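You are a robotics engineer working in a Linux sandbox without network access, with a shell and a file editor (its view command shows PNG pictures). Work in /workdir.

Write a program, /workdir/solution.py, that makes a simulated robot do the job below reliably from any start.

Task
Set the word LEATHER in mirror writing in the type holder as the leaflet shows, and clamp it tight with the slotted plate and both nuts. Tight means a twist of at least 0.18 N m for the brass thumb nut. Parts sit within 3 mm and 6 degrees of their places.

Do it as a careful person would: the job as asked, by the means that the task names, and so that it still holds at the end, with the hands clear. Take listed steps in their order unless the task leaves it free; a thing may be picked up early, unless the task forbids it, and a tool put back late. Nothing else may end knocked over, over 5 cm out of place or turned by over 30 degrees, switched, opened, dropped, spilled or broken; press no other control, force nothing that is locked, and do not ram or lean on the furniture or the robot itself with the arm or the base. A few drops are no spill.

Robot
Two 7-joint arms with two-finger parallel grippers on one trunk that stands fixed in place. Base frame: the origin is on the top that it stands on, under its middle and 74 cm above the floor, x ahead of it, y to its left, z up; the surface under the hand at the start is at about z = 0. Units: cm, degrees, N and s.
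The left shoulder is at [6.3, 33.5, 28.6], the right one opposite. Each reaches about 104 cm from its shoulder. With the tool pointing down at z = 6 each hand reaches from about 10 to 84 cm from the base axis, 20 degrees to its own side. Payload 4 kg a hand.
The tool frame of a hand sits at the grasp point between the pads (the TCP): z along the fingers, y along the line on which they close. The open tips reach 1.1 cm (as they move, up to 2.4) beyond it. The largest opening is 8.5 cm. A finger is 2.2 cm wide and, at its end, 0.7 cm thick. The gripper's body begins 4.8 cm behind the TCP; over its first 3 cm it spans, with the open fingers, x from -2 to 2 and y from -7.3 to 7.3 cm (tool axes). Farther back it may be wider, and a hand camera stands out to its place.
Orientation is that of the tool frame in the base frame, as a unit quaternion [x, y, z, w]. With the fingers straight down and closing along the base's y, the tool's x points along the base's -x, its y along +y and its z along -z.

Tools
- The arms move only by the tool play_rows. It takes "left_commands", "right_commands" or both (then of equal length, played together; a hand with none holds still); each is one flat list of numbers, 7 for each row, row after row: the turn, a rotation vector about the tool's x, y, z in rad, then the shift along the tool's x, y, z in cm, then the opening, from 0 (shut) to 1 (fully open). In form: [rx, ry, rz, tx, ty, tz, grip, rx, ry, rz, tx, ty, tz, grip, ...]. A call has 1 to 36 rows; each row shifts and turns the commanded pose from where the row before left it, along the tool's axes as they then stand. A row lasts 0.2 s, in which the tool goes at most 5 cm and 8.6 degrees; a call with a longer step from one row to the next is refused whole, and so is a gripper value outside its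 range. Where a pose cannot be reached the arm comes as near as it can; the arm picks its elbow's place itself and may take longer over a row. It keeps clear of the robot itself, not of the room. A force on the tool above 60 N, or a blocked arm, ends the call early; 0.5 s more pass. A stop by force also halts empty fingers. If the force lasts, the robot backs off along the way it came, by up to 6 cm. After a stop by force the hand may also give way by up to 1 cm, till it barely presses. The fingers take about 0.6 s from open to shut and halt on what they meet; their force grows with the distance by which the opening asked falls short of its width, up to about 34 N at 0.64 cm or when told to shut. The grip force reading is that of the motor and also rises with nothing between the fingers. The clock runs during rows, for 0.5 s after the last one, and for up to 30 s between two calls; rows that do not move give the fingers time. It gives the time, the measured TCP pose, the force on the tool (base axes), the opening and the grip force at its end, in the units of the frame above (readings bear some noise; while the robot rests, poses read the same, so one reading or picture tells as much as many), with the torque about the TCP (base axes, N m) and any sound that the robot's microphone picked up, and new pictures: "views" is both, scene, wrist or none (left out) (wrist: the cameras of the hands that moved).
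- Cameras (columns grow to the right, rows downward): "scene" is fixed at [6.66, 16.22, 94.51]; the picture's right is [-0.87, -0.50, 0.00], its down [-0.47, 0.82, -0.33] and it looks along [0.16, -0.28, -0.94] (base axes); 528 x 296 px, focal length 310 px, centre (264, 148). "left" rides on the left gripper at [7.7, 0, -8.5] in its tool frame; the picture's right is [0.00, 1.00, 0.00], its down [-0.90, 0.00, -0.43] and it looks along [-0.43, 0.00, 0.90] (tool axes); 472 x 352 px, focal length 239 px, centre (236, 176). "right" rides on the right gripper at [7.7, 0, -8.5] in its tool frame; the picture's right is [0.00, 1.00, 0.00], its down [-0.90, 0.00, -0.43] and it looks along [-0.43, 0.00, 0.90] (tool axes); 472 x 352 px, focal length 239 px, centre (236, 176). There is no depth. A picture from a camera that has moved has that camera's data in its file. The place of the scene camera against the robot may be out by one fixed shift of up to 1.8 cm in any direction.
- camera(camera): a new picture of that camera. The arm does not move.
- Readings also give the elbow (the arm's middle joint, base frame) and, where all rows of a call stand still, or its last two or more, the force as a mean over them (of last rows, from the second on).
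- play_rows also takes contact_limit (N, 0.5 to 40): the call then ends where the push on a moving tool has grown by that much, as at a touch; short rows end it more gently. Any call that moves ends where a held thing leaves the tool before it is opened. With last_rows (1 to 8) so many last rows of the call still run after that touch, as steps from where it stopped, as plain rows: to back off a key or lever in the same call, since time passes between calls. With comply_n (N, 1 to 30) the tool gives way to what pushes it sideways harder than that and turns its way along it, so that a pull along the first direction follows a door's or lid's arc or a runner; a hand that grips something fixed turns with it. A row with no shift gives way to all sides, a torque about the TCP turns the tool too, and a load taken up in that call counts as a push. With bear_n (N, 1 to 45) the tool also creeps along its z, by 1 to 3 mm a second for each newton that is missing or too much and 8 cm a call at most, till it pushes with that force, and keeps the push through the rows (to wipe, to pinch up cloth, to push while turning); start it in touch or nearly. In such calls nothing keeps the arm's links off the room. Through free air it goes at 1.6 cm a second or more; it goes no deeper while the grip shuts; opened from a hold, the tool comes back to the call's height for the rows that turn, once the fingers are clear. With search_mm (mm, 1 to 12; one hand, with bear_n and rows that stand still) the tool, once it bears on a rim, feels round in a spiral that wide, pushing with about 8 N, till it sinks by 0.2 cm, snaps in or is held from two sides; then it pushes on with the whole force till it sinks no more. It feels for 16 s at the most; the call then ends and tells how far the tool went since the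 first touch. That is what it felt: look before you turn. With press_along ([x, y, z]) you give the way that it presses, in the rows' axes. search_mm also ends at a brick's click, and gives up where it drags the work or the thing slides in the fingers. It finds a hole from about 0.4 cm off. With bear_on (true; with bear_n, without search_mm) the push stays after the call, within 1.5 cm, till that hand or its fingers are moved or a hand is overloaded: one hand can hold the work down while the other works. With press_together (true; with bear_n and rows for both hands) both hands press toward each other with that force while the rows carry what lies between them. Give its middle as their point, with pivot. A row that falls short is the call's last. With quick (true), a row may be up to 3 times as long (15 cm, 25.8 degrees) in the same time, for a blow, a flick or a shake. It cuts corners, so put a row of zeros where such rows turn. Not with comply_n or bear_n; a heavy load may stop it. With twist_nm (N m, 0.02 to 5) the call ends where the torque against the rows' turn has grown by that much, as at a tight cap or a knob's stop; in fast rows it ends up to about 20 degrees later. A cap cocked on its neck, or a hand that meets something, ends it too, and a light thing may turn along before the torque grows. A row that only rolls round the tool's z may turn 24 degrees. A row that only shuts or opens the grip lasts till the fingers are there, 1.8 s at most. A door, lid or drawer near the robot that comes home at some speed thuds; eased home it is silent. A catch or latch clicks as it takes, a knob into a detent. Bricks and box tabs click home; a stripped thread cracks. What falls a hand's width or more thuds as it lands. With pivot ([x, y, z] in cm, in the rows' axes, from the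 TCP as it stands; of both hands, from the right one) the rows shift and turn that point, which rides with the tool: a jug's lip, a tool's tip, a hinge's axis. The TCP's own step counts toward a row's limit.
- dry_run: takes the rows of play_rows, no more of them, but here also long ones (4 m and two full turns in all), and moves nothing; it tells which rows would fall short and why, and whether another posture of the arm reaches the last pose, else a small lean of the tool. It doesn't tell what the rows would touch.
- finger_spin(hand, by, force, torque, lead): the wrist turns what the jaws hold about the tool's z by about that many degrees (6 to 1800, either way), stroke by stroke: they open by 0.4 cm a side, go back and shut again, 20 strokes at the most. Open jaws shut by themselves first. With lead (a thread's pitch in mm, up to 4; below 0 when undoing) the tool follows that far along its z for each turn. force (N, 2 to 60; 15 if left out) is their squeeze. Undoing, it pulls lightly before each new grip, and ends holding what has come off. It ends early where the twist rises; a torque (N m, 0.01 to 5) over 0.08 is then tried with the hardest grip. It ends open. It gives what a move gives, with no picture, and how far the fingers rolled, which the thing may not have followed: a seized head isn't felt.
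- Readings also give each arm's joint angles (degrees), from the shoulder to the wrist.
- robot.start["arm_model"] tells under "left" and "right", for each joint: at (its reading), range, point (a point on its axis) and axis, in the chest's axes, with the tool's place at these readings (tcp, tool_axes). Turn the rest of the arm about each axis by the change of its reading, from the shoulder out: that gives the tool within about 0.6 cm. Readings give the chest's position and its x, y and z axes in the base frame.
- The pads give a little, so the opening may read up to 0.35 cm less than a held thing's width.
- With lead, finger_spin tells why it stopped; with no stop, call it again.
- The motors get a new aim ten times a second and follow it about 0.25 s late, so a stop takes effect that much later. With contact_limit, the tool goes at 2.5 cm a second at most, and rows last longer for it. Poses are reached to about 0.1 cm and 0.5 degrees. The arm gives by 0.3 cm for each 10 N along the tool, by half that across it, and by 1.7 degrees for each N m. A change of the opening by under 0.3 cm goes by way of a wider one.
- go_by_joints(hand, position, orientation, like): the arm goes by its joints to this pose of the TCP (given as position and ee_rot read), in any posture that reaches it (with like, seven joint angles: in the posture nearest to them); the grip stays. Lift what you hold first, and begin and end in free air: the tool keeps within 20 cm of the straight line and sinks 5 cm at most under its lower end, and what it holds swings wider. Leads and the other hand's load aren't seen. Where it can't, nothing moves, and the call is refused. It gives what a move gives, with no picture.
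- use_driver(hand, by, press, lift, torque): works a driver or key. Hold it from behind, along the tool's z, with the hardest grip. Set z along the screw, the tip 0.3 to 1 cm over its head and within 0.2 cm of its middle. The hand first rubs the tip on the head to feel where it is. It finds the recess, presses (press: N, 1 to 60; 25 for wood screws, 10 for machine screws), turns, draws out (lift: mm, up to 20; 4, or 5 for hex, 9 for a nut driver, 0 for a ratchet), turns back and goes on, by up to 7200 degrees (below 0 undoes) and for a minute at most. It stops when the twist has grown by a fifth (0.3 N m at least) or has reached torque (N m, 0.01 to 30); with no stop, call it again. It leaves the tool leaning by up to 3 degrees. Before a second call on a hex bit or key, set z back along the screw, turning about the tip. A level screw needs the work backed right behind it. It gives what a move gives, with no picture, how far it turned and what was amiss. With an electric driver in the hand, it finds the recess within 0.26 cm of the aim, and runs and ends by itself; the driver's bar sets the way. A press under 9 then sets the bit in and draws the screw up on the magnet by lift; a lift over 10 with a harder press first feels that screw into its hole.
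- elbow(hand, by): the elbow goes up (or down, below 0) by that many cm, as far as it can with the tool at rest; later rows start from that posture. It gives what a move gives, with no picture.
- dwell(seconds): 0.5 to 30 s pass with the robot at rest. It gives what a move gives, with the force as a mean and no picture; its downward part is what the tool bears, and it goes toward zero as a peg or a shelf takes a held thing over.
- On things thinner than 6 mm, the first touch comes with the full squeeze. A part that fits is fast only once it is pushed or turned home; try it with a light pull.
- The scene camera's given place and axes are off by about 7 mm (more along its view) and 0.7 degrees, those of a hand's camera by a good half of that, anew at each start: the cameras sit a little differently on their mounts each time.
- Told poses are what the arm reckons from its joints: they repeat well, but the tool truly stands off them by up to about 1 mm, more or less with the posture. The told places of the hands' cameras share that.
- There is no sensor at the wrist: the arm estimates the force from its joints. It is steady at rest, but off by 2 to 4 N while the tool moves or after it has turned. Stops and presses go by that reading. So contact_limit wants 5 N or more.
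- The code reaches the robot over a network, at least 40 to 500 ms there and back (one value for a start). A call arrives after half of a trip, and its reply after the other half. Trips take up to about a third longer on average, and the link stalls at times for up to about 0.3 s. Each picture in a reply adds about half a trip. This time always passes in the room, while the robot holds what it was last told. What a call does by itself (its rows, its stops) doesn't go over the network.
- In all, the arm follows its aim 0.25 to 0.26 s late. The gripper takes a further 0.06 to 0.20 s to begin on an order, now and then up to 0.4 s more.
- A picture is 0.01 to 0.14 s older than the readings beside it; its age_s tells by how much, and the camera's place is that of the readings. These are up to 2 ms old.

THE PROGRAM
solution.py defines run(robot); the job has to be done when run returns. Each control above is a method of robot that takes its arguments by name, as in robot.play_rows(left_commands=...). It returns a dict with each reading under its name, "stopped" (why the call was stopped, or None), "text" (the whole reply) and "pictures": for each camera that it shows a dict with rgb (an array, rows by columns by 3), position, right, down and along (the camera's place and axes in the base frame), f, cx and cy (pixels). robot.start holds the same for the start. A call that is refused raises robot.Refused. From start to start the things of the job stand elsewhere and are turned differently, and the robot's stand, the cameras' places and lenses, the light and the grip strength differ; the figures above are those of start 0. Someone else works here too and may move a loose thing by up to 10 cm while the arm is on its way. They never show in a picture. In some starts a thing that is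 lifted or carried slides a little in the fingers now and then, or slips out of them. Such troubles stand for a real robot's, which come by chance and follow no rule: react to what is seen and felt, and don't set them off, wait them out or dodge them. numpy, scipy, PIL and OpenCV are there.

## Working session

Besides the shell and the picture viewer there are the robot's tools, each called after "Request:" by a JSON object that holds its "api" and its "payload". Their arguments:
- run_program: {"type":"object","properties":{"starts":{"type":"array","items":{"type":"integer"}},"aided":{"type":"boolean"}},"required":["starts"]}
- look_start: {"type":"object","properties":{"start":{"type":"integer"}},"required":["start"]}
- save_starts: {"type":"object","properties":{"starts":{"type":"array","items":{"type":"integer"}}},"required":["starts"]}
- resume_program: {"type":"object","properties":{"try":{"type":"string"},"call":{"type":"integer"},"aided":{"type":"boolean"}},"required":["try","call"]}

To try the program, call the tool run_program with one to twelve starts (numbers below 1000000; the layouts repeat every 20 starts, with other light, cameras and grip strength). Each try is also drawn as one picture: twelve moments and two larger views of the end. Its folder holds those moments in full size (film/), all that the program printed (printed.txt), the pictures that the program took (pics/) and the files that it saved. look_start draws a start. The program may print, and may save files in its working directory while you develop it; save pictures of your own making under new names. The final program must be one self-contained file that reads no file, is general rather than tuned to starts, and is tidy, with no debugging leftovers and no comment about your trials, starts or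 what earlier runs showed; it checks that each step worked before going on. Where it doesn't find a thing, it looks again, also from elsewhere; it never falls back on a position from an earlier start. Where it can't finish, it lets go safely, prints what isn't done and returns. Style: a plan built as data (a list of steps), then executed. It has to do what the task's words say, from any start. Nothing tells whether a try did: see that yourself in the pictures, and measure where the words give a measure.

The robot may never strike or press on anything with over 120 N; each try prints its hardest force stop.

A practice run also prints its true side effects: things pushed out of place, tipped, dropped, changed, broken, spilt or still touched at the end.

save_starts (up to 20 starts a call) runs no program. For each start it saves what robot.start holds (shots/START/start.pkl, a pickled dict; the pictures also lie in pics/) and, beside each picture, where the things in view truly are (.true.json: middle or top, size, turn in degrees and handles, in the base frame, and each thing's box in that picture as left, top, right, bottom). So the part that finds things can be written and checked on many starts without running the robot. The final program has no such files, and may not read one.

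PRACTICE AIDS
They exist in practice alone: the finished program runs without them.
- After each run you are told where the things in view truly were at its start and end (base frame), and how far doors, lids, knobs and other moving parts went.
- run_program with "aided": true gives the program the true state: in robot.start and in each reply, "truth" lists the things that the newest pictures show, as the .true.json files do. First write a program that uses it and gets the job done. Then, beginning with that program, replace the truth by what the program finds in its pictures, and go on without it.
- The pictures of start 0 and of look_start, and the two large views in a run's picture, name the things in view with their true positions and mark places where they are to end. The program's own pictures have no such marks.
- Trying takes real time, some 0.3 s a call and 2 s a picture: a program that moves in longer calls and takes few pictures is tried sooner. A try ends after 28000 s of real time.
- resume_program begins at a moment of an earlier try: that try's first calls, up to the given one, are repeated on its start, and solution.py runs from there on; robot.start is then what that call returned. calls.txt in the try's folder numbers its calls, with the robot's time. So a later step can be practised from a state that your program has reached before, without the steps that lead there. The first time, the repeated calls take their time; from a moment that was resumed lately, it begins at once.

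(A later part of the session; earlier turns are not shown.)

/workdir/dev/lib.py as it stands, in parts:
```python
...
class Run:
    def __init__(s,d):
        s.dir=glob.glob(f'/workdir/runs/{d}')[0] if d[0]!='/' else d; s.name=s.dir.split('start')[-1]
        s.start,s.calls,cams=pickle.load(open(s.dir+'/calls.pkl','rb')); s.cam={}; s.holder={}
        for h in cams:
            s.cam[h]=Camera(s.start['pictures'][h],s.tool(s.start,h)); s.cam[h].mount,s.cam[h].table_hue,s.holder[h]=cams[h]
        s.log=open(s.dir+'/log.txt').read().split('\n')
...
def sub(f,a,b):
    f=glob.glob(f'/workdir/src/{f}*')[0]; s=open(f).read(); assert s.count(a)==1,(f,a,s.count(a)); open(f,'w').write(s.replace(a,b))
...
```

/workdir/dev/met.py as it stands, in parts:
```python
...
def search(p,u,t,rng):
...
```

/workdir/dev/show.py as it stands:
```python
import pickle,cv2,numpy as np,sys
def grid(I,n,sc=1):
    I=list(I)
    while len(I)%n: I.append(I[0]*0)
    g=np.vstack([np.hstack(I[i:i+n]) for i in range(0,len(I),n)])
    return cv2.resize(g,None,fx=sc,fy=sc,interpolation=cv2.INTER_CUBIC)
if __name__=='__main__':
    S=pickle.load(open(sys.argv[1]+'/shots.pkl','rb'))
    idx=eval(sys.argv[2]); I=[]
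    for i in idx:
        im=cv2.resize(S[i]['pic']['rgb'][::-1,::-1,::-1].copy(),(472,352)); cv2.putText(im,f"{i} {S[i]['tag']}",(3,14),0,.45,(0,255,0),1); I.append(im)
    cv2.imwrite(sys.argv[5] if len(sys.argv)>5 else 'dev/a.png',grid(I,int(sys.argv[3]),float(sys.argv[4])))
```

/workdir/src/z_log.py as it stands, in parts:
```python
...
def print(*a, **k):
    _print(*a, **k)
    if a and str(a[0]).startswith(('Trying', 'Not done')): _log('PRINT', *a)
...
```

Request:
{"api": "run_program", "payload": {"starts": [140,141,145,150,154,155,156,159,157,158,148,147], "aided": true}}

```text
start 140: the program ran to its end; ended at 1160 s after 417 calls; force stops 0; side effects: none; picture: runs/016_start140/film.png
truly, at the start (base frame, cm): letter l type middle [22.9, -25.7, 1.4], turned -76.0 degrees; letter e type middle [39.0, -25.7, 1.4], turned -81.0 degrees; letter a type middle [29.2, -11.5, 1.4], turned -95.0 degrees; letter t type middle [39.8, 21.6, 1.4], turned 116.0 degrees; letter h type middle [37.2, -16.1, 1.4], turned -32.0 degrees; letter e type middle [21.9, -11.6, 1.4], turned 95.0 degrees; letter r type middle [17.7, -22.2, 1.4], turned -138.0 degrees; slotted plate middle [25.0, 21.5, 1.7], turned 10.0 degrees; brass thumb nut middle [17.3, -15.9, 0.6], turned 64.0 degrees; brass thumb nut middle [18.4, -0.1, 0.6], turned 171.0 degrees; letter v type middle [33.8, 0.1, 2.0], turned -90.0 degrees; letter m type middle [39.2, 6.7, 2.0], turned -90.0 degrees; type board middle [36.5, 4.5, 0.5], turned -90.0 degrees; leaflet middle [54.8, 10.1, 13.3], turned -87.0 degrees; plate rest middle [25.0, 21.5, 0.7], turned -80.0 degrees
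truly, at the end (base frame, cm): letter l type middle [25.0, 0.0, 3.0], turned -90.0 degrees; letter e type middle [25.0, 7.2, 3.0], turned -90.0 degrees; letter a type middle [25.0, 2.7, 3.0], turned -90.0 degrees; letter t type middle [25.0, 4.3, 3.0], turned -90.0 degrees; letter h type middle [25.0, 5.8, 3.0], turned 90.0 degrees; letter e type middle [25.0, 1.2, 3.0], turned -90.0 degrees; letter r type middle [25.0, 8.8, 3.0], turned -90.0 degrees; slotted plate middle [25.0, 4.5, 2.5], turned 90.0 degrees; brass thumb nut middle [25.0, 13.1, 3.3], turned -163.0 degrees; brass thumb nut middle [25.0, -4.1, 3.3], turned 144.0 degrees
LEATHER is set and clamped.

start 141: the program ran to its end; ended at 1269 s after 476 calls; force stops 0; side effects: none; picture: runs/016_start141/film.png
truly, at the start (base frame, cm): letter l type middle [41.0, -15.9, 1.4], turned -82.0 degrees; letter e type middle [34.3, -12.5, 1.4], turned -105.0 degrees; letter a type middle [44.1, -19.8, 1.4], turned -39.0 degrees; letter t type middle [43.0, 18.4, 1.4], turned -54.0 degrees; letter h type middle [23.6, 18.7, 1.4], turned -2.0 degrees; letter e type middle [29.6, -12.0, 1.4], turned 1.0 degrees; letter r type middle [24.3, -6.8, 1.4], turned 86.0 degrees; slotted plate middle [37.0, 23.5, 1.7], turned 0.0 degrees; brass thumb nut middle [21.3, -25.3, 0.6], turned 107.0 degrees; brass thumb nut middle [17.9, 0.3, 0.6], turned -142.0 degrees; letter m type middle [44.2, 6.7, 2.0], turned -90.0 degrees; letter v type middle [38.8, 0.1, 2.0], turned -90.0 degrees; type board middle [41.5, 4.5, 0.5], turned -90.0 degrees; leaflet middle [62.2, 9.7, 13.3], turned -89.0 degrees; plate rest middle [37.0, 23.5, 0.7], turned -90.0 degrees
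truly, at the end (base frame, cm): letter l type middle [30.0, 0.0, 3.0], turned -90.0 degrees; letter e type middle [30.0, 7.3, 3.0], turned -90.0 degrees; letter a type middle [30.0, 2.7, 3.0], turned -90.0 degrees; letter t type middle [30.0, 4.3, 3.0], turned -90.0 degrees; letter h type middle [30.0, 5.8, 3.0], turned 90.0 degrees; letter e type middle [30.0, 1.2, 3.0], turned -90.0 degrees; letter r type middle [30.0, 8.9, 3.0], turned -90.0 degrees; slotted plate middle [30.0, 4.6, 2.5], turned 90.0 degrees; brass thumb nut middle [30.0, 13.1, 3.3], turned -52.0 degrees; brass thumb nut middle [30.0, -4.1, 3.3], turned -177.0 degrees
LEATHER is set and clamped.

start 145: the program ran to its end; ended at 1204 s after 471 calls; force stops 0; side effects: none; picture: runs/016_start145/film.png
truly, at the start (base frame, cm): letter l type middle [29.4, -10.9, 1.4], turned 133.0 degrees; letter e type middle [41.1, -13.8, 1.4], turned -118.0 degrees; letter a type middle [30.5, -23.0, 1.4], turned -171.0 degrees; letter t type middle [38.2, 21.1, 1.4], turned -126.0 degrees; letter h type middle [36.8, 12.7, 1.4], turned -16.0 degrees; letter e type middle [35.3, -15.0, 1.4], turned 46.0 degrees; letter r type middle [16.8, -12.2, 1.4], turned -18.0 degrees; slotted plate middle [24.7, 18.6, 1.7], turned 2.0 degrees; brass thumb nut middle [25.3, -19.8, 0.6], turned -44.0 degrees; brass thumb nut middle [30.9, -29.3, 0.6], turned -21.0 degrees; leaflet middle [56.9, -0.1, 13.3], turned -92.0 degrees; letter m type middle [39.2, 1.7, 2.0], turned -90.0 degrees; type board middle [36.5, -0.5, 0.5], turned -90.0 degrees; letter v type middle [33.8, -4.9, 2.0], turned -90.0 degrees
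truly, at the end (base frame, cm): letter l type middle [25.0, -5.0, 3.0], turned -90.0 degrees; letter e type middle [24.9, 2.2, 3.0], turned -90.0 degrees; letter a type middle [25.0, -2.3, 3.0], turned -90.0 degrees; letter t type middle [25.0, -0.7, 3.0], turned -90.0 degrees; letter h type middle [25.0, 0.8, 3.0], turned 90.0 degrees; letter e type middle [25.0, -3.8, 3.0], turned -90.0 degrees; letter r type middle [25.0, 3.7, 3.0], turned -90.0 degrees; slotted plate middle [24.9, -0.5, 2.5], turned 90.0 degrees; brass thumb nut middle [25.0, -9.1, 3.3], turned -179.0 degrees; brass thumb nut middle [25.0, 8.1, 3.3], turned 170.0 degrees
Trying to set the H type: the H slipped out of the fingers
Trying to start the right nut: the nut slipped out of the fingers
LEATHER is set and clamped.

start 150: the program ran to its end; ended at 1136 s after 407 calls; force stops 0; side effects: none; picture: runs/016_start150/film.png
truly, at the start (base frame, cm): letter l type middle [39.6, 34.2, 1.4], turned 92.0 degrees; letter e type middle [38.2, -23.4, 1.4], turned 133.0 degrees; letter a type middle [21.4, -20.4, 1.4], turned -86.0 degrees; letter t type middle [18.7, 11.2, 1.4], turned -91.0 degrees; letter h type middle [35.8, 29.9, 1.4], turned -25.0 degrees; letter e type middle [35.6, -12.8, 1.4], turned -55.0 degrees; letter r type middle [26.1, 29.9, 1.4], turned -156.0 degrees; slotted plate middle [38.9, 22.2, 1.7], turned -1.0 degrees; brass thumb nut middle [20.8, 0.8, 0.6], turned 144.0 degrees; brass thumb nut middle [22.3, 5.8, 0.6], turned -178.0 degrees; letter v type middle [38.8, 0.1, 2.0], turned -90.0 degrees; white stiffener frame middle [34.0, 43.7, 1.5], turned 0.0 degrees; letter m type middle [44.2, 6.7, 2.0], turned -90.0 degrees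; type board middle [41.5, 4.5, 0.5], turned -90.0 degrees; zip rest middle [34.0, 47.0, 0.7], turned -90.0 degrees; black zip middle [34.0, 50.3, 1.7], turned 0.0 degrees
truly, at the end (base frame, cm): letter l type middle [30.0, 0.0, 3.0], turned -90.0 degrees; letter e type middle [30.0, 7.3, 3.0], turned -90.0 degrees; letter a type middle [30.0, 2.7, 3.0], turned -90.0 degrees; letter t type middle [30.0, 4.3, 3.0], turned -90.0 degrees; letter h type middle [30.0, 5.8, 3.0], turned -90.0 degrees; letter e type middle [30.0, 1.2, 3.0], turned -90.0 degrees; letter r type middle [30.0, 8.9, 3.0], turned -90.0 degrees; slotted plate middle [30.0, 4.5, 2.5], turned 90.0 degrees; brass thumb nut middle [30.0, 13.1, 3.3], turned 80.0 degrees; brass thumb nut middle [30.0, -4.1, 3.3], turned 26.0 degrees
LEATHER is set and clamped.

start 154: the program ran to its end; ended at 1297 s after 469 calls; force stops 0; side effects: none; picture: runs/016_start154/film.png
truly, at the start (base frame, cm): letter l type middle [33.7, 2.2, 1.4], turned 131.0 degrees; letter e type middle [23.1, -0.4, 1.4], turned 175.0 degrees; letter a type middle [23.1, 12.8, 1.4], turned -66.0 degrees; letter t type middle [15.9, 4.7, 1.4], turned 170.0 degrees; letter h type middle [44.6, -10.4, 1.4], turned -22.0 degrees; letter e type middle [24.3, -17.9, 1.4], turned 45.0 degrees; letter r type middle [26.3, -11.8, 1.4], turned -21.0 degrees; slotted plate middle [38.9, 26.6, 1.7], turned 2.0 degrees; brass thumb nut middle [30.5, -11.7, 0.6], turned -99.0 degrees; brass thumb nut middle [40.0, -11.7, 0.6], turned -158.0 degrees; leaflet middle [61.2, 11.4, 13.3], turned -91.0 degrees; letter m type middle [44.2, 6.7, 2.0], turned -90.0 degrees; type board middle [41.5, 4.5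, 0.5], turned -90.0 degrees; letter v type middle [38.8, 0.1, 2.0], turned -90.0 degrees; plate rest middle [38.9, 26.6, 0.7], turned -88.0 degrees; white stiffener frame middle [34.0, 43.7, 1.5], turned 0.0 degrees
truly, at the end (base frame, cm): letter l type middle [30.0, 0.0, 3.0], turned -90.0 degrees; letter e type middle [30.0, 1.2, 3.0], turned -90.0 degrees; letter a type middle [30.0, 2.7, 3.0], turned -90.0 degrees; letter t type middle [30.0, 4.3, 3.0], turned -90.0 degrees; letter h type middle [30.0, 5.8, 3.0], turned -90.0 degrees; letter e type middle [30.0, 7.2, 3.0], turned -90.0 degrees; letter r type middle [30.0, 8.8, 3.0], turned -90.0 degrees; slotted plate middle [30.0, 4.5, 2.5], turned -90.0 degrees; brass thumb nut middle [30.0, -4.1, 3.3], turned 22.0 degrees; brass thumb nut middle [30.0, 13.1, 3.3], turned -103.0 degrees
Trying to set the T type: the T is no longer where it was
Trying to set the E type: the E slipped out of the fingers
Trying to start the left nut: the nut slipped out of the fingers
LEATHER is set and clamped.

start 155: the program ran to its end; ended at 1313 s after 417 calls; force stops 0; side effects: none; picture: runs/016_start155/film.png
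truly, at the start (base frame, cm): letter l type middle [22.3, 7.7, 1.4], turned 15.0 degrees; letter e type middle [42.2, 24.3, 1.4], turned -66.0 degrees; letter a type middle [34.2, -25.3, 1.4], turned 29.0 degrees; letter t type middle [34.3, -3.9, 1.4], turned 152.0 degrees; letter h type middle [25.5, -14.7, 1.4], turned 57.0 degrees; letter e type middle [42.6, -19.9, 1.4], turned 153.0 degrees; letter r type middle [38.2, -10.1, 1.4], turned 180.0 degrees; slotted plate middle [28.2, 24.4, 1.7], turned -13.0 degrees; brass thumb nut middle [27.3, -20.3, 0.6], turned -81.0 degrees; brass thumb nut middle [37.8, -19.4, 0.6], turned 25.0 degrees; leaflet middle [60.2, 0.9, 13.3], turned -88.0 degrees; letter m type middle [44.2, 6.7, 2.0], turned -90.0 degrees; letter v type middle [38.8, 0.1, 2.0], turned -90.0 degrees; type board middle [41.5, 4.5, 0.5], turned -90.0 degrees; plate rest middle [28.2, 24.4, 0.7], turned -103.0 degrees
truly, at the end (base frame, cm): letter l type middle [30.0, 0.0, 3.0], turned -90.0 degrees; letter e type middle [30.0, 7.2, 3.0], turned -90.0 degrees; letter a type middle [30.0, 2.7, 3.0], turned -90.0 degrees; letter t type middle [30.0, 4.3, 3.0], turned -90.0 degrees; letter h type middle [30.0, 5.8, 3.0], turned 90.0 degrees; letter e type middle [30.0, 1.2, 3.0], turned -90.0 degrees; letter r type middle [30.0, 8.7, 3.0], turned -90.0 degrees; slotted plate middle [30.0, 4.5, 2.5], turned 90.0 degrees; brass thumb nut middle [30.0, 13.1, 3.3], turned 109.0 degrees; brass thumb nut middle [30.0, -4.1, 3.3], turned -1.0 degrees
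LEATHER is set and clamped.

start 156: the program ran to its end; ended at 1327 s after 450 calls; force stops 0; side effects: none; picture: runs/016_start156/film.png
truly, at the start (base frame, cm): letter l type middle [25.0, -23.7, 1.4], turned -79.0 degrees; letter e type middle [16.3, -0.4, 1.4], turned 168.0 degrees; letter a type middle [24.0, -2.0, 1.4], turned -19.0 degrees; letter t type middle [44.2, -22.8, 1.4], turned 132.0 degrees; letter h type middle [43.2, 29.0, 1.4], turned 67.0 degrees; letter e type middle [35.9, -19.4, 1.4], turned 32.0 degrees; letter r type middle [34.6, -13.3, 1.4], turned 109.0 degrees; slotted plate middle [30.8, 21.0, 1.7], turned -7.0 degrees; brass thumb nut middle [44.5, -11.4, 0.6], turned 127.0 degrees; brass thumb nut middle [27.2, -17.4, 0.6], turned 28.0 degrees; leaflet middle [59.6, 6.2, 13.3], turned -88.0 degrees; letter m type middle [44.2, 6.7, 2.0], turned -90.0 degrees; type board middle [41.5, 4.5, 0.5], turned -90.0 degrees; plate rest middle [30.8, 21.0, 0.7], turned -97.0 degrees; letter v type middle [38.8, 0.1, 2.0], turned -90.0 degrees; white stiffener frame middle [34.0, 43.7, 1.5], turned 0.0 degrees
truly, at the end (base frame, cm): letter l type middle [30.0, 0.0, 3.0], turned -90.0 degrees; letter e type middle [30.0, 1.2, 3.0], turned -90.0 degrees; letter a type middle [30.0, 2.7, 3.0], turned -90.0 degrees; letter t type middle [29.9, 4.3, 3.0], turned -90.0 degrees; letter h type middle [30.0, 5.8, 3.0], turned 90.0 degrees; letter e type middle [30.0, 7.3, 3.0], turned -90.0 degrees; letter r type middle [30.0, 8.8, 3.0], turned -90.0 degrees; slotted plate middle [30.0, 4.5, 2.5], turned 90.0 degrees; brass thumb nut middle [30.0, -4.1, 3.3], turned 89.0 degrees; brass thumb nut middle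 [30.0, 13.1, 3.3], turned -140.0 degrees
Trying to set the R type: the R is no longer where it was
Trying to start the right nut: the nut slipped out of the fingers
LEATHER is set and clamped.

start 159: the program ran to its end; ended at 1226 s after 453 calls; force stops 0; side effects: none; picture: runs/016_start159/film.png
truly, at the start (base frame, cm): letter l type middle [47.6, 30.9, 1.4], turned -23.0 degrees; letter e type middle [16.8, 14.5, 1.4], turned 135.0 degrees; letter a type middle [21.7, 0.6, 1.4], turned -80.0 degrees; letter t type middle [42.8, -16.5, 1.4], turned -68.0 degrees; letter h type middle [29.5, -22.1, 1.4], turned 30.0 degrees; letter e type middle [34.9, 0.3, 1.4], turned -17.0 degrees; letter r type middle [34.2, 9.9, 1.4], turned -31.0 degrees; slotted plate middle [35.1, 24.7, 1.7], turned 4.0 degrees; brass thumb nut middle [40.9, -10.3, 0.6], turned 128.0 degrees; brass thumb nut middle [36.0, -17.4, 0.6], turned 31.0 degrees; leaflet middle [60.3, 6.0, 13.3], turned -91.0 degrees; letter m type middle [44.2, 6.7, 2.0], turned -90.0 degrees; plate rest middle [35.1, 24.7, 0.7], turned -86.0 degrees; type board middle [41.5, 4.5, 0.5], turned -90.0 degrees; letter v type middle [38.8, 0.1, 2.0], turned -90.0 degrees; white stiffener frame middle [34.0, 43.7, 1.5], turned 0.0 degrees
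truly, at the end (base frame, cm): letter l type middle [30.0, 0.0, 3.0], turned -90.0 degrees; letter e type middle [30.0, 7.4, 3.0], turned -90.0 degrees; letter a type middle [30.0, 2.8, 3.0], turned -90.0 degrees; letter t type middle [30.0, 4.4, 3.0], turned -90.0 degrees; letter h type middle [30.0, 5.9, 3.0], turned 90.0 degrees; letter e type middle [30.0, 1.3, 3.0], turned -90.0 degrees; letter r type middle [30.0, 8.9, 3.0], turned -90.0 degrees; slotted plate middle [30.0, 4.5, 2.5], turned 90.0 degrees; brass thumb nut middle [30.0, -4.1, 3.3], turned 62.0 degrees; brass thumb nut middle [30.0, 13.1, 3.3], turned -35.0 degrees
Trying to set the T type: the T slipped out of the fingers
LEATHER is set and clamped.

start 157: the program ran to its end; ended at 1460 s after 484 calls; force stops 0; side effects: none; picture: runs/016_start157/film.png
truly, at the start (base frame, cm): letter l type middle [13.1, -2.3, 1.4], turned 32.0 degrees; letter e type middle [32.6, 21.3, 1.4], turned 63.0 degrees; letter a type middle [20.5, -24.7, 1.4], turned -135.0 degrees; letter t type middle [7.6, 10.5, 1.4], turned -11.0 degrees; letter h type middle [40.2, -15.6, 1.4], turned -17.0 degrees; letter e type middle [28.2, 29.0, 1.4], turned 119.0 degrees; letter r type middle [33.3, -10.1, 1.4], turned -127.0 degrees; slotted plate middle [17.4, 22.3, 1.7], turned 9.0 degrees; brass thumb nut middle [9.0, -14.1, 0.6], turned -114.0 degrees; brass thumb nut middle [30.2, -14.8, 0.6], turned 17.0 degrees; leaflet middle [50.9, 9.6, 13.3], turned -89.0 degrees; letter m type middle [34.2, 6.7, 2.0], turned -90.0 degrees; letter v type middle [28.8, 0.1, 2.0], turned -90.0 degrees; type board middle [31.5, 4.5, 0.5], turned -90.0 degrees
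truly, at the end (base frame, cm): letter l type middle [20.0, 0.0, 3.0], turned -90.0 degrees; letter e type middle [20.0, 1.3, 3.0], turned -90.0 degrees; letter a type middle [20.0, 2.8, 3.0], turned -90.0 degrees; letter t type middle [20.0, 4.3, 3.0], turned -90.0 degrees; letter h type middle [20.0, 5.8, 3.0], turned 90.0 degrees; letter e type middle [20.0, 7.3, 3.0], turned -90.0 degrees; letter r type middle [20.0, 8.8, 3.0], turned -90.0 degrees; slotted plate middle [19.9, 4.6, 2.5], turned 90.0 degrees; brass thumb nut middle [20.0, 13.1, 3.3], turned -152.0 degrees; brass thumb nut middle [20.0, -4.1, 3.3], turned 22.0 degrees
Trying to set the A type: the left arm did not get where it was sent: fell short
Trying to set the T type: the T is no longer where it was
Trying to set the R type: the R is no longer where it was
LEATHER is set and clamped.

start 158: the program ran to its end; ended at 1537 s after 567 calls; force stops 0; side effects: none; picture: runs/016_start158/film.png
truly, at the start (base frame, cm): letter e type middle [18.1, 35.1, 1.4], turned -101.0 degrees; letter a type middle [33.8, -11.3, 1.4], turned -173.0 degrees; letter t type middle [22.0, -14.6, 1.4], turned 166.0 degrees; letter h type middle [26.1, -17.0, 1.4], turned 50.0 degrees; letter e type middle [29.6, -12.7, 1.4], turned 83.0 degrees; slotted plate middle [25.4, 23.4, 1.7], turned -17.0 degrees; brass thumb nut middle [34.6, -25.4, 0.6], turned -162.0 degrees; brass thumb nut middle [27.7, -26.7, 0.6], turned -112.0 degrees; leaflet middle [50.6, 5.6, 13.3], turned -89.0 degrees; letter m type middle [34.2, 6.7, 2.0], turned -90.0 degrees; type board middle [31.5, 4.5, 0.5], turned -90.0 degrees; letter v type middle [28.8, 0.1, 2.0], turned -90.0 degrees; plate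 rest middle [25.4, 23.4, 0.7], turned -107.0 degrees
truly, at the end (base frame, cm): slotted plate middle [20.0, 4.5, 2.5], turned -90.0 degrees; brass thumb nut middle [20.0, -4.1, 3.3], turned -148.0 degrees; brass thumb nut middle [20.0, 13.1, 3.3], turned -167.0 degrees
Trying to lay on the slotted plate: the plate does not go in
LEATHER is set and clamped.

start 148: the program ran to its end; ended at 1169 s after 419 calls; force stops 0; side effects: none; picture: runs/016_start148/film.png
truly, at the start (base frame, cm): letter l type middle [34.2, 6.0, 1.4], turned 101.0 degrees; letter e type middle [25.9, 19.5, 1.4], turned 53.0 degrees; letter a type middle [48.1, -9.6, 1.4], turned -145.0 degrees; letter t type middle [40.3, -23.1, 1.4], turned 36.0 degrees; letter h type middle [18.5, -13.1, 1.4], turned -147.0 degrees; letter e type middle [28.7, -12.9, 1.4], turned -88.0 degrees; letter r type middle [24.5, -15.4, 1.4], turned 100.0 degrees; slotted plate middle [36.4, 24.8, 1.7], turned 3.0 degrees; brass thumb nut middle [46.2, -21.1, 0.6], turned -26.0 degrees; brass thumb nut middle [38.9, -10.3, 0.6], turned -149.0 degrees; leaflet middle [60.9, 4.5, 13.3], turned -90.0 degrees; letter m type middle [44.2, 6.7, 2.0], turned -90.0 degrees; type board middle [41.5, 4.5, 0.5], turned -90.0 degrees; letter v type middle [38.8, 0.1, 2.0], turned -90.0 degrees; plate rest middle [36.4, 24.8, 0.7], turned -87.0 degrees; white stiffener frame middle [34.0, 43.7, 1.5], turned 0.0 degrees
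truly, at the end (base frame, cm): letter l type middle [30.0, 0.0, 3.0], turned -90.0 degrees; letter e type middle [30.0, 7.4, 3.0], turned -90.0 degrees; letter a type middle [29.9, 2.7, 3.0], turned -90.0 degrees; letter t type middle [30.0, 4.3, 3.0], turned -90.0 degrees; letter h type middle [30.0, 5.8, 3.0], turned -90.0 degrees; letter e type middle [30.0, 1.2, 3.0], turned -90.0 degrees; letter r type middle [30.0, 8.8, 3.0], turned -90.0 degrees; slotted plate middle [30.0, 4.5, 2.5], turned -90.0 degrees; brass thumb nut middle [30.0, 13.1, 3.3], turned 172.0 degrees; brass thumb nut middle [30.0, -4.1, 3.3], turned -29.0 degrees
LEATHER is set and clamped.

start 147: the program ran to its end; ended at 1270 s after 465 calls; force stops 0; side effects: none; picture: runs/016_start147/film.png
truly, at the start (base frame, cm): letter l type middle [29.0, -16.5, 1.4], turned -132.0 degrees; letter e type middle [37.3, 30.7, 1.4], turned -138.0 degrees; letter a type middle [12.8, 1.7, 1.4], turned -11.0 degrees; letter t type middle [27.7, -11.8, 1.4], turned -40.0 degrees; letter h type middle [37.4, -11.8, 1.4], turned -54.0 degrees; letter e type middle [38.5, 17.8, 1.4], turned 9.0 degrees; letter r type middle [11.8, 7.4, 1.4], turned 90.0 degrees; slotted plate middle [25.6, 21.3, 1.7], turned -10.0 degrees; brass thumb nut middle [12.8, -12.8, 0.6], turned -8.0 degrees; brass thumb nut middle [3.6, -10.6, 0.6], turned -4.0 degrees; leaflet middle [50.9, 4.5, 13.3], turned -90.0 degrees; letter m type middle [34.2, 6.7, 2.0], turned -90.0 degrees; type board middle [31.5, 4.5, 0.5], turned -90.0 degrees; letter v type middle [28.8, 0.1, 2.0], turned -90.0 degrees; plate rest middle [25.6, 21.3, 0.7], turned -100.0 degrees
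truly, at the end (base frame, cm): letter l type middle [20.0, 0.0, 3.0], turned -90.0 degrees; letter e type middle [20.0, 7.4, 3.0], turned -90.0 degrees; letter a type middle [20.0, 2.7, 3.0], turned -90.0 degrees; letter t type middle [20.0, 4.3, 3.0], turned -90.0 degrees; letter h type middle [20.0, 5.9, 3.0], turned -90.0 degrees; letter e type middle [20.0, 1.2, 3.0], turned -90.0 degrees; letter r type middle [20.0, 8.9, 3.0], turned -90.0 degrees; slotted plate middle [20.0, 4.5, 2.5], turned 90.0 degrees; brass thumb nut middle [20.0, 13.1, 3.3], turned -50.0 degrees; brass thumb nut middle [20.0, -4.1, 3.3], turned -52.0 degrees
Trying to lay on the slotted plate: the plate slipped out of the fingers
Trying to start the right nut: the nut is no longer where it was
LEATHER is set and clamped.
```

```bash
cd /workdir; grep -A75 "STEP lay on" runs/016_start158/log.txt | cut -c1-260
```

```text
339 STEP lay on the slotted plate t 725.20
347  find_sloping_plate [V340 V342 V344 V346] [25.3, 23.5, 1.5]  -> plate<25.36 23.40 1.36 y-17.3> (2.9s)
347 examine  plate<25.34 23.46 1.23 y162.7 t0.1> -> plate<25.36 23.40 1.36 y-17.3> (3.1s)
347 plan_move  plate<25.36 23.40 1.36 y-17.3> Seat(plate 0.00) -> [right Grasp(<0.00 0.00 2.34 y0.0v> w4.0 o5.6 c1.07) <0.00 0.00 2.23 y180.0> True] (0.1s)
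347 > pick  plate<25.36 23.40 1.36 y-17.3> Grasp(<0.00 0.00 2.34 y0.0v> w4.0 o5.6 c1.07)
350     truth slott[25.4, 23.4, 1.7]-17.0/0 plate[25.4, 23.4, 0.7]-107.0/0
353    truth slott[25.4, 23.4, 1.7]-17.0/0 plate[25.4, 23.4, 0.7]-107.0/0
354 load V353 plate<-0.06 -0.01 2.34 y0.0v> at <25.35 23.42 1.40 y-17.3 t0.1> moved 0.06
355 > insert  Seat(plate 0.00) <0.00 0.00 2.23 y180.0>
357     truth a typ[20.0, 2.7, 3.0]-90.0/0 t typ[20.0, 4.3, 3.0]-90.0/0 h typ[20.0, 5.8, 3.0]-90.0/0 slott[19.9, 4.7, 5.8]90.0/1
358  load V357 plate<0.05 -0.01 2.38 y-0.1 t0.8v> at <19.95 4.73 5.41 y89.8 t0.6> moved 0.12
358  holder [V357] <20.03 4.52 -0.00 y-90.0>
360  play_rows {'contact_limit': 6} [20.1, 4.4, 6.5] [-0.3, -0.1, -2.7] 4.00 [stopped in row 8 (right hand): the force on the tool changed by as muc]
361  play_rows {'bear_n': 8, 'search_mm': 3} [19.9, 4.4, 5.8] [-0.2, 0.3, -1.8] 4.00 [the right tool went since the first touch: [-0.17, 0.05, -0.66] stopped in row 2 (right hand): it sank and bears again, or is held fro]
362  TROUBLE insert the plate does not go in (0.2s)
362 PRINT Trying to lay on the slotted plate: the plate does not go in
362 > set_down  <32.00 -15.47 0.00 y149.6>
365  play_rows {'contact_limit': 6} [32.1, -15.5, 2.4] [-0.3, 0.8, -2.4] 4.00 [stopped in row 9 (right hand): the force on the tool changed by as muc]
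378  find_sloping_plate [V371 V373 V375 V377] [32.0, -15.5, 0.2]  -> plate<31.95 -15.42 0.00 y-30.3> (3.1s)
378 examine  plate<32.00 -15.47 0.00 y149.6> -> plate<31.95 -15.42 0.00 y-30.3> (3.3s)
378 plan_move  plate<31.95 -15.42 0.00 y-30.3> Seat(plate 0.00) -> [right Grasp(<0.00 0.00 2.34 y0.0v> w4.0 o5.6 c1.07) <0.00 0.00 2.23 y180.0> True] (0.1s)
382  holder [V379 V381] <20.00 4.54 -0.01 y-90.1>
382  settled  [V379 V381] L<20.00 0.01 1.59 y-90.1> -> L<19.89 0.06 1.54 y-89.7> (0.1s)
382 in_seat  Seat(L 4.53) [V379 V381] -> L<4.48 -0.11 1.55 y0.4> (0.1s)
382  holder [V379 V381] <20.00 4.54 -0.01 y-90.1>
382  settled  [V379 V381] E<20.00 1.27 1.59 y-90.1> -> E<19.89 1.33 1.56 y-90.3> (0.1s)
382 in_seat  Seat(E 3.27) [V379 V381] -> E<3.22 -0.10 1.56 y-0.2> (0.1s)
382  holder [V379 V381] <20.00 4.54 -0.01 y-90.1>
382  settled  [V379 V381] A<20.00 2.78 1.59 y-90.1> -> A<19.89 2.82 1.57 y-90.1> (0.1s)
382 in_seat  Seat(A 1.76) [V379 V381] -> A<1.72 -0.11 1.58 y0.0> (0.1s)
382  holder [V379 V381] <20.00 4.54 -0.01 y-90.1>
382  settled  [V379 V381] T<20.00 4.34 1.59 y-90.1> -> T<19.90 4.38 1.59 y-90.5> (0.1s)
382 in_seat  Seat(T 0.20) [V379 V381] -> T<0.17 -0.11 1.60 y-0.4> (0.1s)
382  holder [V379 V381] <20.00 4.54 -0.01 y-90.1>
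382  settled  [V379 V381] H<20.01 5.85 1.59 y-90.1> -> H<19.90 5.88 1.61 y-90.3> (0.1s)
382 in_seat  Seat(H -1.31) [V379 V381] -> H<-1.33 -0.11 1.61 y-0.2> (0.1s)
382  holder [V379 V381] <20.00 4.54 -0.01 y-90.1>
382  settled  [V379 V381] E<20.01 7.31 1.59 y-90.1> -> E<19.90 7.33 1.63 y-90.6> (0.1s)
382 in_seat  Seat(E -2.77) [V379 V381] -> E<-2.78 -0.11 1.63 y-0.5> (0.1s)
382  holder [V379 V381] <20.00 4.54 -0.01 y-90.1>
382  settled  [V379 V381] R<20.01 8.83 1.59 y-90.1> -> R<19.90 8.71 1.65 y-90.9> (0.1s)
382 in_seat  Seat(R -4.29) [V379 V381] -> R<-4.17 -0.12 1.65 y-0.8> (0.1s)
382 > pick  plate<31.95 -15.42 0.00 y-30.3> Grasp(<0.00 0.00 2.34 y0.0v> w4.0 o5.6 c1.07)
385     truth slott[31.9, -15.4, 0.3]150.0/0
388    truth slott[31.9, -15.4, 0.3]150.0/0
389 load V388 plate<0.03 -0.01 2.34 y-0.0v> at <32.09 -15.63 0.05 y-30.6 t0.3> moved 0.03
390 > insert  Seat(plate 0.00) <0.00 0.00 2.23 y180.0>
392     truth a typ[20.0, 2.8, 3.0]-90.0/0 t typ[20.0, 4.4, 3.0]-90.0/0 h typ[20.0, 5.9, 3.0]-90.0/0 slott[19.9, 4.5, 5.6]-89.0/1
393  load V392 plate<-0.00 -0.01 2.46 y-0.4 t0.8v> at <19.96 4.56 5.24 y90.5 t0.8> moved 0.13
393  holder [V392] <20.04 4.52 -0.00 y-90.0>
395  play_rows {'contact_limit': 6} [20.1, 4.4, 4.8] [0.2, -0.4, -1.8] 4.00 [stopped in row 19 (right hand): the force on the tool changed by as mu]
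404  settled  [V401 V403] plate<20.04 4.52 2.23 y90.0> -> plate<20.04 4.53 2.24 y89.7> (0.0s)
404 examine  plate<20.04 4.52 2.23 y90.0> -> plate<20.04 4.53 2.24 y89.7> (0.1s)
404  holder [V401 V403] <20.04 4.54 -0.01 y-90.1>
404  settled  [V401 V403] plate<20.04 4.54 2.22 y-90.1> -> plate<20.04 4.53 2.24 y-90.3> (0.0s)
404 in_seat  Seat(plate 0.00) [V401 V403] -> plate<0.01 -0.00 2.24 y-0.3> (0.0s)
404 STEP start the right nut t 855.40
408  settled  [V405 V407] nut<34.59 -25.59 0.03 y-0.0> -> nut<34.60 -25.58 0.00 y-0.0> (0.0s)
408 examine  nut<34.65 -25.41 0.07 y-0.0> -> nut<34.60 -25.58 0.00 y-0.0> (0.4s)
408 plan_move  nut<34.60 -25.58 0.00 y-0.0> Seat(nut 8.60) -> [right Grasp(<0.00 0.00 2.74 y0.0v> w2.5 o4.1 c1.65) <8.60 0.00 3.37 y150.0> True] (0.3s)
408 > pick  nut<34.60 -25.58 0.00 y-0.0> Grasp(<0.00 0.00 2.74 y0.0v> w2.5 o4.1 c1.65)
411     truth brass[34.6, -25.4, 0.6]-162.0/0
414    truth brass[34.6, -25.4, 0.6]-155.0/0
415 load V414 nut<0.03 -0.01 2.74 y0.0v> at <34.74 -25.57 0.01 y0.1 t0.1> moved 0.03
416 > insert  Seat(nut 8.60) <8.60 0.00 3.37 y150.0>
416  route  [34.7, -25.6, 4.7] [20.0, -4.1, 6.1] -> [[33.0, -19.5, 0.0]] (0.1s)
420     truth brass[19.9, -4.1, 6.0]-96.0/0
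421  load V420 nut<0.03 -0.01 2.74 y0.0v> at <19.97 -4.02 5.44 y59.9 t0.2> moved 0.00
421  holder [V420] <20.06 4.54 -0.01 y-90.1>
423  play_rows {'contact_limit': 6} [20.0, -4.1, 6.2] [-0.4, 0.3, 1.0] 2.40 [stopped in row 8 (right hand): the force on the tool changed by as muc]
424  finger_spin {'hand': 'right', 'by': 720, 'force': 15, 'torque': 0.26, 'lead': 1} [20.1, -4.1, 6.1] [-1.7, -0.9, -0.1] 3.72 [fingers rolled: 720.0 strokes: 5]
432  settled  [V429 V431] nut<20.05 -4.06 3.36 y59.9> -> nut<20.02 -4.18 3.10 y59.9> (0.0s)
432 examine  nut<20.05 -4.06 3.36 y59.9> -> nut<20.02 -4.18 3.10 y59.9> (0.2s)
432  holder [V429 V431] <20.03 4.54 0.00 y-90.0>
432  settled  [V429 V431] nut<20.02 -4.06 3.37 y-90.0> -> nut<20.02 -4.18 3.10 y-90.0> (0.0s)
432 in_seat  Seat(nut 8.60) [V429 V431] -> nut<8.72 -0.00 3.10 y-0.0> (0.1s)
```

View /workdir/runs/016_start158/film.png

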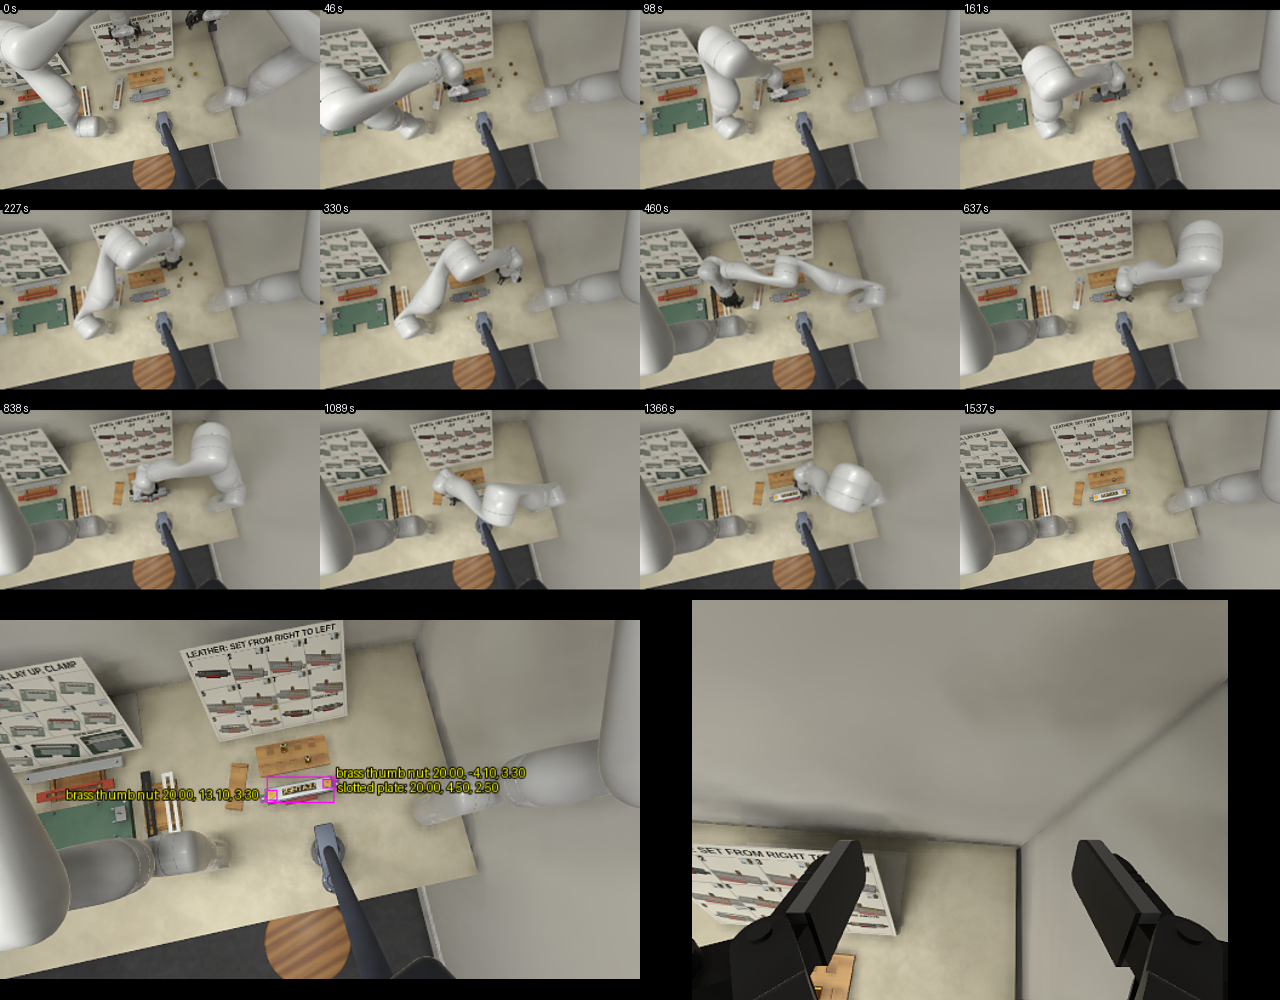

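```bash
cd /workdir; grep -A42 "STEP lay on" runs/016_start147/log.txt | grep -v "holder \[\|settled" | cut -c1-230; grep -h "calibrated" runs/016_*/log.txt; grep -B8 -A3 "fell short" runs/016_start157/log.txt | cut -c1-200 | head -30
```

```text
244 STEP lay on the slotted plate t 492.90
252  find_sloping_plate [V245 V247 V249 V251] [25.7, 21.5, 1.5]  -> plate<25.59 21.39 1.33 y-10.7> (3.0s)
252 examine  plate<25.70 21.45 1.30 y169.8> -> plate<25.59 21.39 1.33 y-10.7> (3.2s)
252 plan_move  plate<25.59 21.39 1.33 y-10.7> Seat(plate 0.00) -> [right Grasp(<0.00 0.00 2.34 y0.0v> w4.0 o5.6 c1.07) <0.00 0.00 2.23 y180.0> True] (0.1s)
252 > pick  plate<25.59 21.39 1.33 y-10.7> Grasp(<0.00 0.00 2.34 y0.0v> w4.0 o5.6 c1.07)
255     truth slott[25.6, 21.3, 1.7]-10.0/0 plate[25.6, 21.3, 0.7]-100.0/0
258    truth slott[25.6, 21.4, 1.7]-11.0/0 plate[25.6, 21.3, 0.7]-100.0/0
259 load V258 plate<0.02 0.02 2.34 y-0.0v> at <25.65 21.38 1.32 y-11.0 t0.3> moved 0.03
260 > insert  Seat(plate 0.00) <0.00 0.00 2.23 y180.0>
260  play_rows {} [25.7, 21.3, 8.0] [1.0, 0.0, 0.9] 0.00 [stopped in row 3 (right hand): the held thing left the tool; the comma]
261  TROUBLE insert the plate slipped out of the fingers (0.1s)
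261 PRINT Trying to lay on the slotted plate: the plate slipped out of the fingers
272  find_sloping_plate [V265 V267 V269 V271] [25.7, 21.3, 0.2]  -> plate<24.71 17.83 0.94 y-1.1 t3.3> (2.7s)
272 examine  plate<25.69 21.30 0.00 y0.0> -> plate<24.71 17.83 0.94 y-1.1 t3.3> (2.9s)
272 plan_move  plate<24.71 17.83 0.94 y-1.1 t3.3> Seat(plate 0.00) -> [right Grasp(<-0.00 0.00 2.34 y180.0v> w4.0 o5.6 c1.17) <39.87 -25.47 0.00 y-41.1> False] (0.1s)
272 > pick  plate<24.71 17.83 0.94 y-1.1 t3.3> Grasp(<-0.00 0.00 2.34 y180.0v> w4.0 o5.6 c1.17)
275     truth slott[24.7, 17.8, 1.3]-1.0/4
279 > set_down  <39.87 -25.47 0.00 y-41.1>
297  find_sloping_plate [V290 V292 V294 V296] [39.9, -25.5, 0.2]  -> plate<39.84 -25.32 0.00 y-41.2> (2.8s)
297 examine  plate<39.87 -25.47 0.00 y-41.1> -> plate<39.84 -25.32 0.00 y-41.2> (3.2s)
297 plan_move  plate<39.84 -25.32 0.00 y-41.2> Seat(plate 0.00) -> [right Grasp(<0.00 0.00 2.34 y0.0v> w4.0 o5.6 c1.07) <0.00 0.00 2.23 y180.0> True] (0.0s)
297 > pick  plate<39.84 -25.32 0.00 y-41.2> Grasp(<0.00 0.00 2.34 y0.0v> w4.0 o5.6 c1.07)
300     truth slott[39.9, -25.4, 0.3]-41.0/0
303    truth slott[39.9, -25.4, 0.3]-41.0/0
304 load V303 plate<0.02 0.02 2.34 y-0.0v> at <39.88 -25.38 0.06 y-41.1 t0.2> moved 0.03
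305 > insert  Seat(plate 0.00) <0.00 0.00 2.23 y180.0>
308     truth a typ[20.0, 2.7, 3.0]-90.0/0 t typ[20.0, 4.3, 3.0]-90.0/0 h typ[20.0, 5.9, 3.0]-90.0/0 slott[20.0, 4.6, 5.4]90.0/0
309  load V308 plate<-0.02 0.02 2.47 y0.0 t0.5v> at <19.95 4.69 5.01 y89.7 t0.6> moved 0.13
311  play_rows {'contact_limit': 6} [20.0, 4.4, 4.7] [-1.8, -1.0, -1.1] 4.00 [stopped in row 19 (right hand): the force on the tool changed by as mu]
320 examine  plate<20.00 4.59 2.23 y89.8> -> plate<20.01 4.61 2.26 y89.6> (0.1s)
320 in_seat  Seat(plate 0.00) [V317 V319] -> plate<0.02 0.02 2.26 y-0.2> (0.0s)
320 STEP start the right nut t 639.60
325 examine  nut<12.99 -12.79 0.03 y-0.0> -> nut<13.04 -12.86 0.00 y-0.0> (0.4s)
325 plan_move  nut<13.04 -12.86 0.00 y-0.0> Seat(nut 8.60) -> [left Grasp(<0.00 0.00 2.74 y0.0v> w2.5 o4.1 c1.65) <8.60 0.00 3.37 y15.0> True] (0.5s)
325 > pick  nut<13.04 -12.86 0.00 y-0.0> Grasp(<0.00 0.00 2.74 y0.0v> w2.5 o4.1 c1.65)
329  TROUBLE pick the nut is no longer where it was (0.0s)
329 PRINT Trying to start the right nut: the nut is no longer where it was
 20 calibrated left <24.95 4.55 0.00 y-90.0> [0.1, -0.2, 0.0] [0.2, 0.4, 0.4]
262 calibrated right <24.90 4.42 0.00 y-90.0> [0.3, -0.1, -0.2] [-0.1, -0.1, 0.0]
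 20 calibrated left <29.98 4.49 0.00 y-90.0> [-0.4, -0.3, -0.1] [0.1, -0.2, -0.1]
175  calibrated right <30.00 4.62 0.00 y-89.9> [0.6, 0.0, 1.2] [-0.6, 0.4, 0.1]
 20 calibrated left <25.04 -0.43 0.00 y-89.9> [-0.1, 0.0, -0.4] [-0.3, 0.5, -0.2]
292 calibrated right <24.81 -0.59 0.00 y-90.2> [0.3, -0.3, -0.7] [-0.1, -0.3, -0.3]
 20 calibrated left <20.13 4.52 0.00 y-89.8> [-0.4, -0.4, -0.0] [-0.4, 0.2, -0.6]
207  calibrated right <19.99 4.61 0.00 y-90.2> [-0.0, -0.0, -0.0] [0.4, -0.5, 0.2]
 20 calibrated left <30.02 4.48 0.00 y-89.9> [0.1, -0.2, -0.8] [0.5, 0.2, -0.3]
194  calibrated right <30.06 4.68 0.00 y-90.1> [0.0, 0.1, -0.2] [-0.3, 0.1, 0.3]
 20 calibrated left <29.97 4.58 0.00 y-90.0> [-0.4, 0.2, 0.1] [-0.4, 0.2, 0.2]
128  calibrated right <30.00 4.47 0.00 y-90.1> [0.5, -0.2, 0.5] [-0.3, 0.1, -0.1]
 20 calibrated left <29.89 4.50 0.00 y-89.9> [-0.2, -0.3, 0.3] [0.0, 0.3, -0.1]
104  calibrated right <30.04 4.38 0.00 y-90.2> [0.1, -0.1, -0.1] [0.3, 0.4, 0.1]
 20 calibrated left <29.98 4.45 0.00 y-89.9> [-0.6, -0.1, 0.1] [-0.2, -0.0, 0.1]
258 calibrated right <30.14 4.60 0.00 y-89.9> [0.2, 0.2, 0.2] [0.1, -0.0, 0.3]
 20 calibrated left <30.03 4.47 0.00 y-89.9> [-0.0, -0.4, -0.2] [0.1, 0.5, -0.1]
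264 calibrated right <30.10 4.59 0.00 y-90.1> [0.2, -0.1, 0.3] [-0.0, -0.4, 0.0]
 20 calibrated left <20.00 4.44 0.00 y-90.0> [0.1, 0.0, 0.6] [-0.0, -0.0, 0.1]
151  calibrated right <20.06 4.66 0.00 y-90.3> [-0.1, -0.1, 1.0] [-0.2, -0.6, 0.3]
 20 calibrated left <20.01 4.53 0.00 y-90.0> [-0.1, 0.1, -0.1] [-0.0, 0.5, -0.5]
215  calibrated right <20.00 4.54 0.00 y-90.0> [-0.3, 0.4, 1.0] [-0.3, -0.3, -0.1]
 20 calibrated left <30.11 4.59 0.00 y-89.7> [0.0, 0.2, -0.3] [0.1, 0.4, -0.4]
 39  calibrated right <29.90 4.60 0.00 y-90.1> [0.0, -0.4, 0.3] [0.2, -0.4, 0.2]
105  settled  [V102 V104] E<20.01 1.15 1.60 y-90.0> -> E<19.96 1.15 1.56 y-90.1> (0.1s)
105 in_seat  Seat(E 3.27) [V102 V104] -> E<3.27 -0.04 1.56 y-0.1> (0.1s)
105 STEP set the A type t 249.50
109  settled  [V106 V108] A<20.47 -24.72 0.00 y-135.0> -> A<20.46 -24.73 0.00 y-135.0> (0.1s)
109  settled  [V106 V108] A<20.39 -24.63 -0.27 y-134.9> -> A<20.47 -24.73 0.00 y-135.0> (0.1s)
109 examine  A<20.47 -24.72 0.00 y-135.0> -> A<20.47 -24.73 0.00 y-135.0> (0.4s)
109 plan_move  A<20.47 -24.73 0.00 y-135.0> Seat(A 1.76) -> [left Grasp(<-0.40 0.00 3.57 y180.0v> w1.8 o3.4 c0.81) <1.76 0.00 1.60 y0.0> True] (0.1s)
109 > pick  A<20.47 -24.73 0.00 y-135.0> Grasp(<-0.40 0.00 3.57 y180.0v> w1.8 o3.4 c0.81)
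111  TROUBLE pick the left arm did not get where it was sent: fell short (0.2s)
111 PRINT Trying to set the A type: the left arm did not get where it was sent: fell short
116  settled  [V113 V115] A<20.47 -24.73 0.00 y-135.0> -> A<20.48 -24.72 0.00 y-135.2> (0.1s)
116  settled  [V113 V115] A<20.41 -24.65 -0.30 y-134.9> -> A<20.48 -24.72 0.00 y-135.1> (0.1s)
116 examine  A<20.47 -24.73 0.00 y-135.0> -> A<20.48 -24.72 0.00 y-135.1> (0.4s)
```

```bash
cd /workdir/dev; cat lib.py; cat > texts.py <<'EOF'
from lib import *
import re, collections
for d in sorted(glob.glob(f'/workdir/runs/{sys.argv[1]}_*')):
    st,calls,_=pickle.load(open(d+'/calls.pkl','rb')); C=collections.Counter()
    for i,(n,k,r) in enumerate(calls):
        if isinstance(r,str): C['REFUSED '+r[:60]]+=1; continue
        for l in r['text'].split('\n'):
            if re.search('leant|hardest|blocked|thud|crack|short',l): C[re.sub(r'[-\d.]+','#',l)[:110]]+=1
    print(d[-8:],dict(C))
EOF
python texts.py 016
```

```text
import sys,pickle,time,json,glob
sys.path.insert(0,'/workdir/dev')
from show import grid as montage
for _f in sorted(glob.glob('/workdir/src/[a-y]_*.py')): exec(compile(open(_f).read(),_f,'exec'))
np.set_printoptions(precision=2,suppress=True,linewidth=190)
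def six(T): return np.r_[T[:3,3],angles(T)]
def kind_of(t):
    n=t['name']; return n[7].upper() if n.startswith('letter') else 'nut' if 'nut' in n else 'plate' if n=='slotted plate' else n
def start_truth(st):
    T={}
    for c in('scene','left','right'):
        for t in json.load(open(f'/workdir/shots/{st%20}/pics/000_{c}.true.json'))['things']: T[t['name'],tuple(t['centre'])]=t
    return list(T.values())
def centre(part): return put(part.pose,[0,0,{'nut':.55,'plate':.25}.get(part.kind,1.4)])
def compare(part,truth):
    c=centre(part); t=min(truth,key=lambda t:norm(c-t['centre'])); per=180 if part.kind in('H','plate') else 360
    return kind_of(t),c-t['centre'],0 if part.kind=='nut' else (heading(part.pose)-t['yaw']+per/2)%per-per/2
class Run:
    def __init__(s,d):
        s.dir=glob.glob(f'/workdir/runs/{d}')[0] if d[0]!='/' else d; s.name=s.dir.split('start')[-1]
        s.start,s.calls,cams=pickle.load(open(s.dir+'/calls.pkl','rb')); s.cam={}; s.holder={}
        for h in cams:
            s.cam[h]=Camera(s.start['pictures'][h],s.tool(s.start,h)); s.cam[h].mount,s.cam[h].table_hue,s.holder[h]=cams[h]
        s.log=open(s.dir+'/log.txt').read().split('\n')
    def tool(s,r,h): return nudge(np.r_[r[h+'_position'],Rotation.from_quat(r[h+'_ee_rot']).as_rotvec(degrees=True)])
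    def view(s,i):
        r=s.calls[i][2]; h,p=list(r['pictures'].items())[0]; v=View(p,s.cam[h],round(r[h+'_grip_width'],1)); v.truth=r.get('truth'); v.n=i; v.hand=h; return v
def runs(p): return (Run(d) for d in sorted(glob.glob(f'/workdir/runs/{p}*')))
def sub(f,a,b):
    f=glob.glob(f'/workdir/src/{f}*')[0]; s=open(f).read(); assert s.count(a)==1,(f,a,s.count(a)); open(f,'w').write(s.replace(a,b))
def sheet(ims,c,name='a'):
    ims=list(ims)
    while len(ims)%c: ims.append(ims[0]*0)
    cv2.imwrite(f'/workdir/dev/{name}.png',np.vstack([np.hstack(ims[i:i+c]) for i in range(0,len(ims),c)])[...,::-1])
def crop(v,point,r=50,k=2,label='',parts=(),pts=None):
    c=v.project(np.array(point,float)); im=sample(v.rgb,c+grid(r,r,1/k)[...,:2]).astype(np.uint8).copy()
    for p in parts:
        for b in p.boxes():
            P=(v.project(b.corners())-c+r)*k
            for i,j in combinations(range(8),2):
                if (SIGNS[i]==SIGNS[j]).sum()==2: cv2.line(im,tuple(np.int32(P[i]*16)),tuple(np.int32(P[j]*16)),(0,255,255),1,cv2.LINE_AA,4)
    if pts is not None:
        for P in (v.project(pts)-c+r)*k: cv2.circle(im,tuple(np.int32(P*16)),8,(0,255,255),-1,cv2.LINE_AA,4)
    cv2.putText(im,str(label),(3,14),0,.45,(255,0,255),1); return im
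start140 {}
start141 {}
start145 {}
start147 {}
start148 {}
start150 {}
start154 {}
start155 {}
start156 {}
start157 {'left hand out of reach, approached as far as the arm can: row # (row #: the arm would meet the other arm; shor': 1}
start158 {'REFUSED it found no way there; nothing moved': 9}
start159 {}
```

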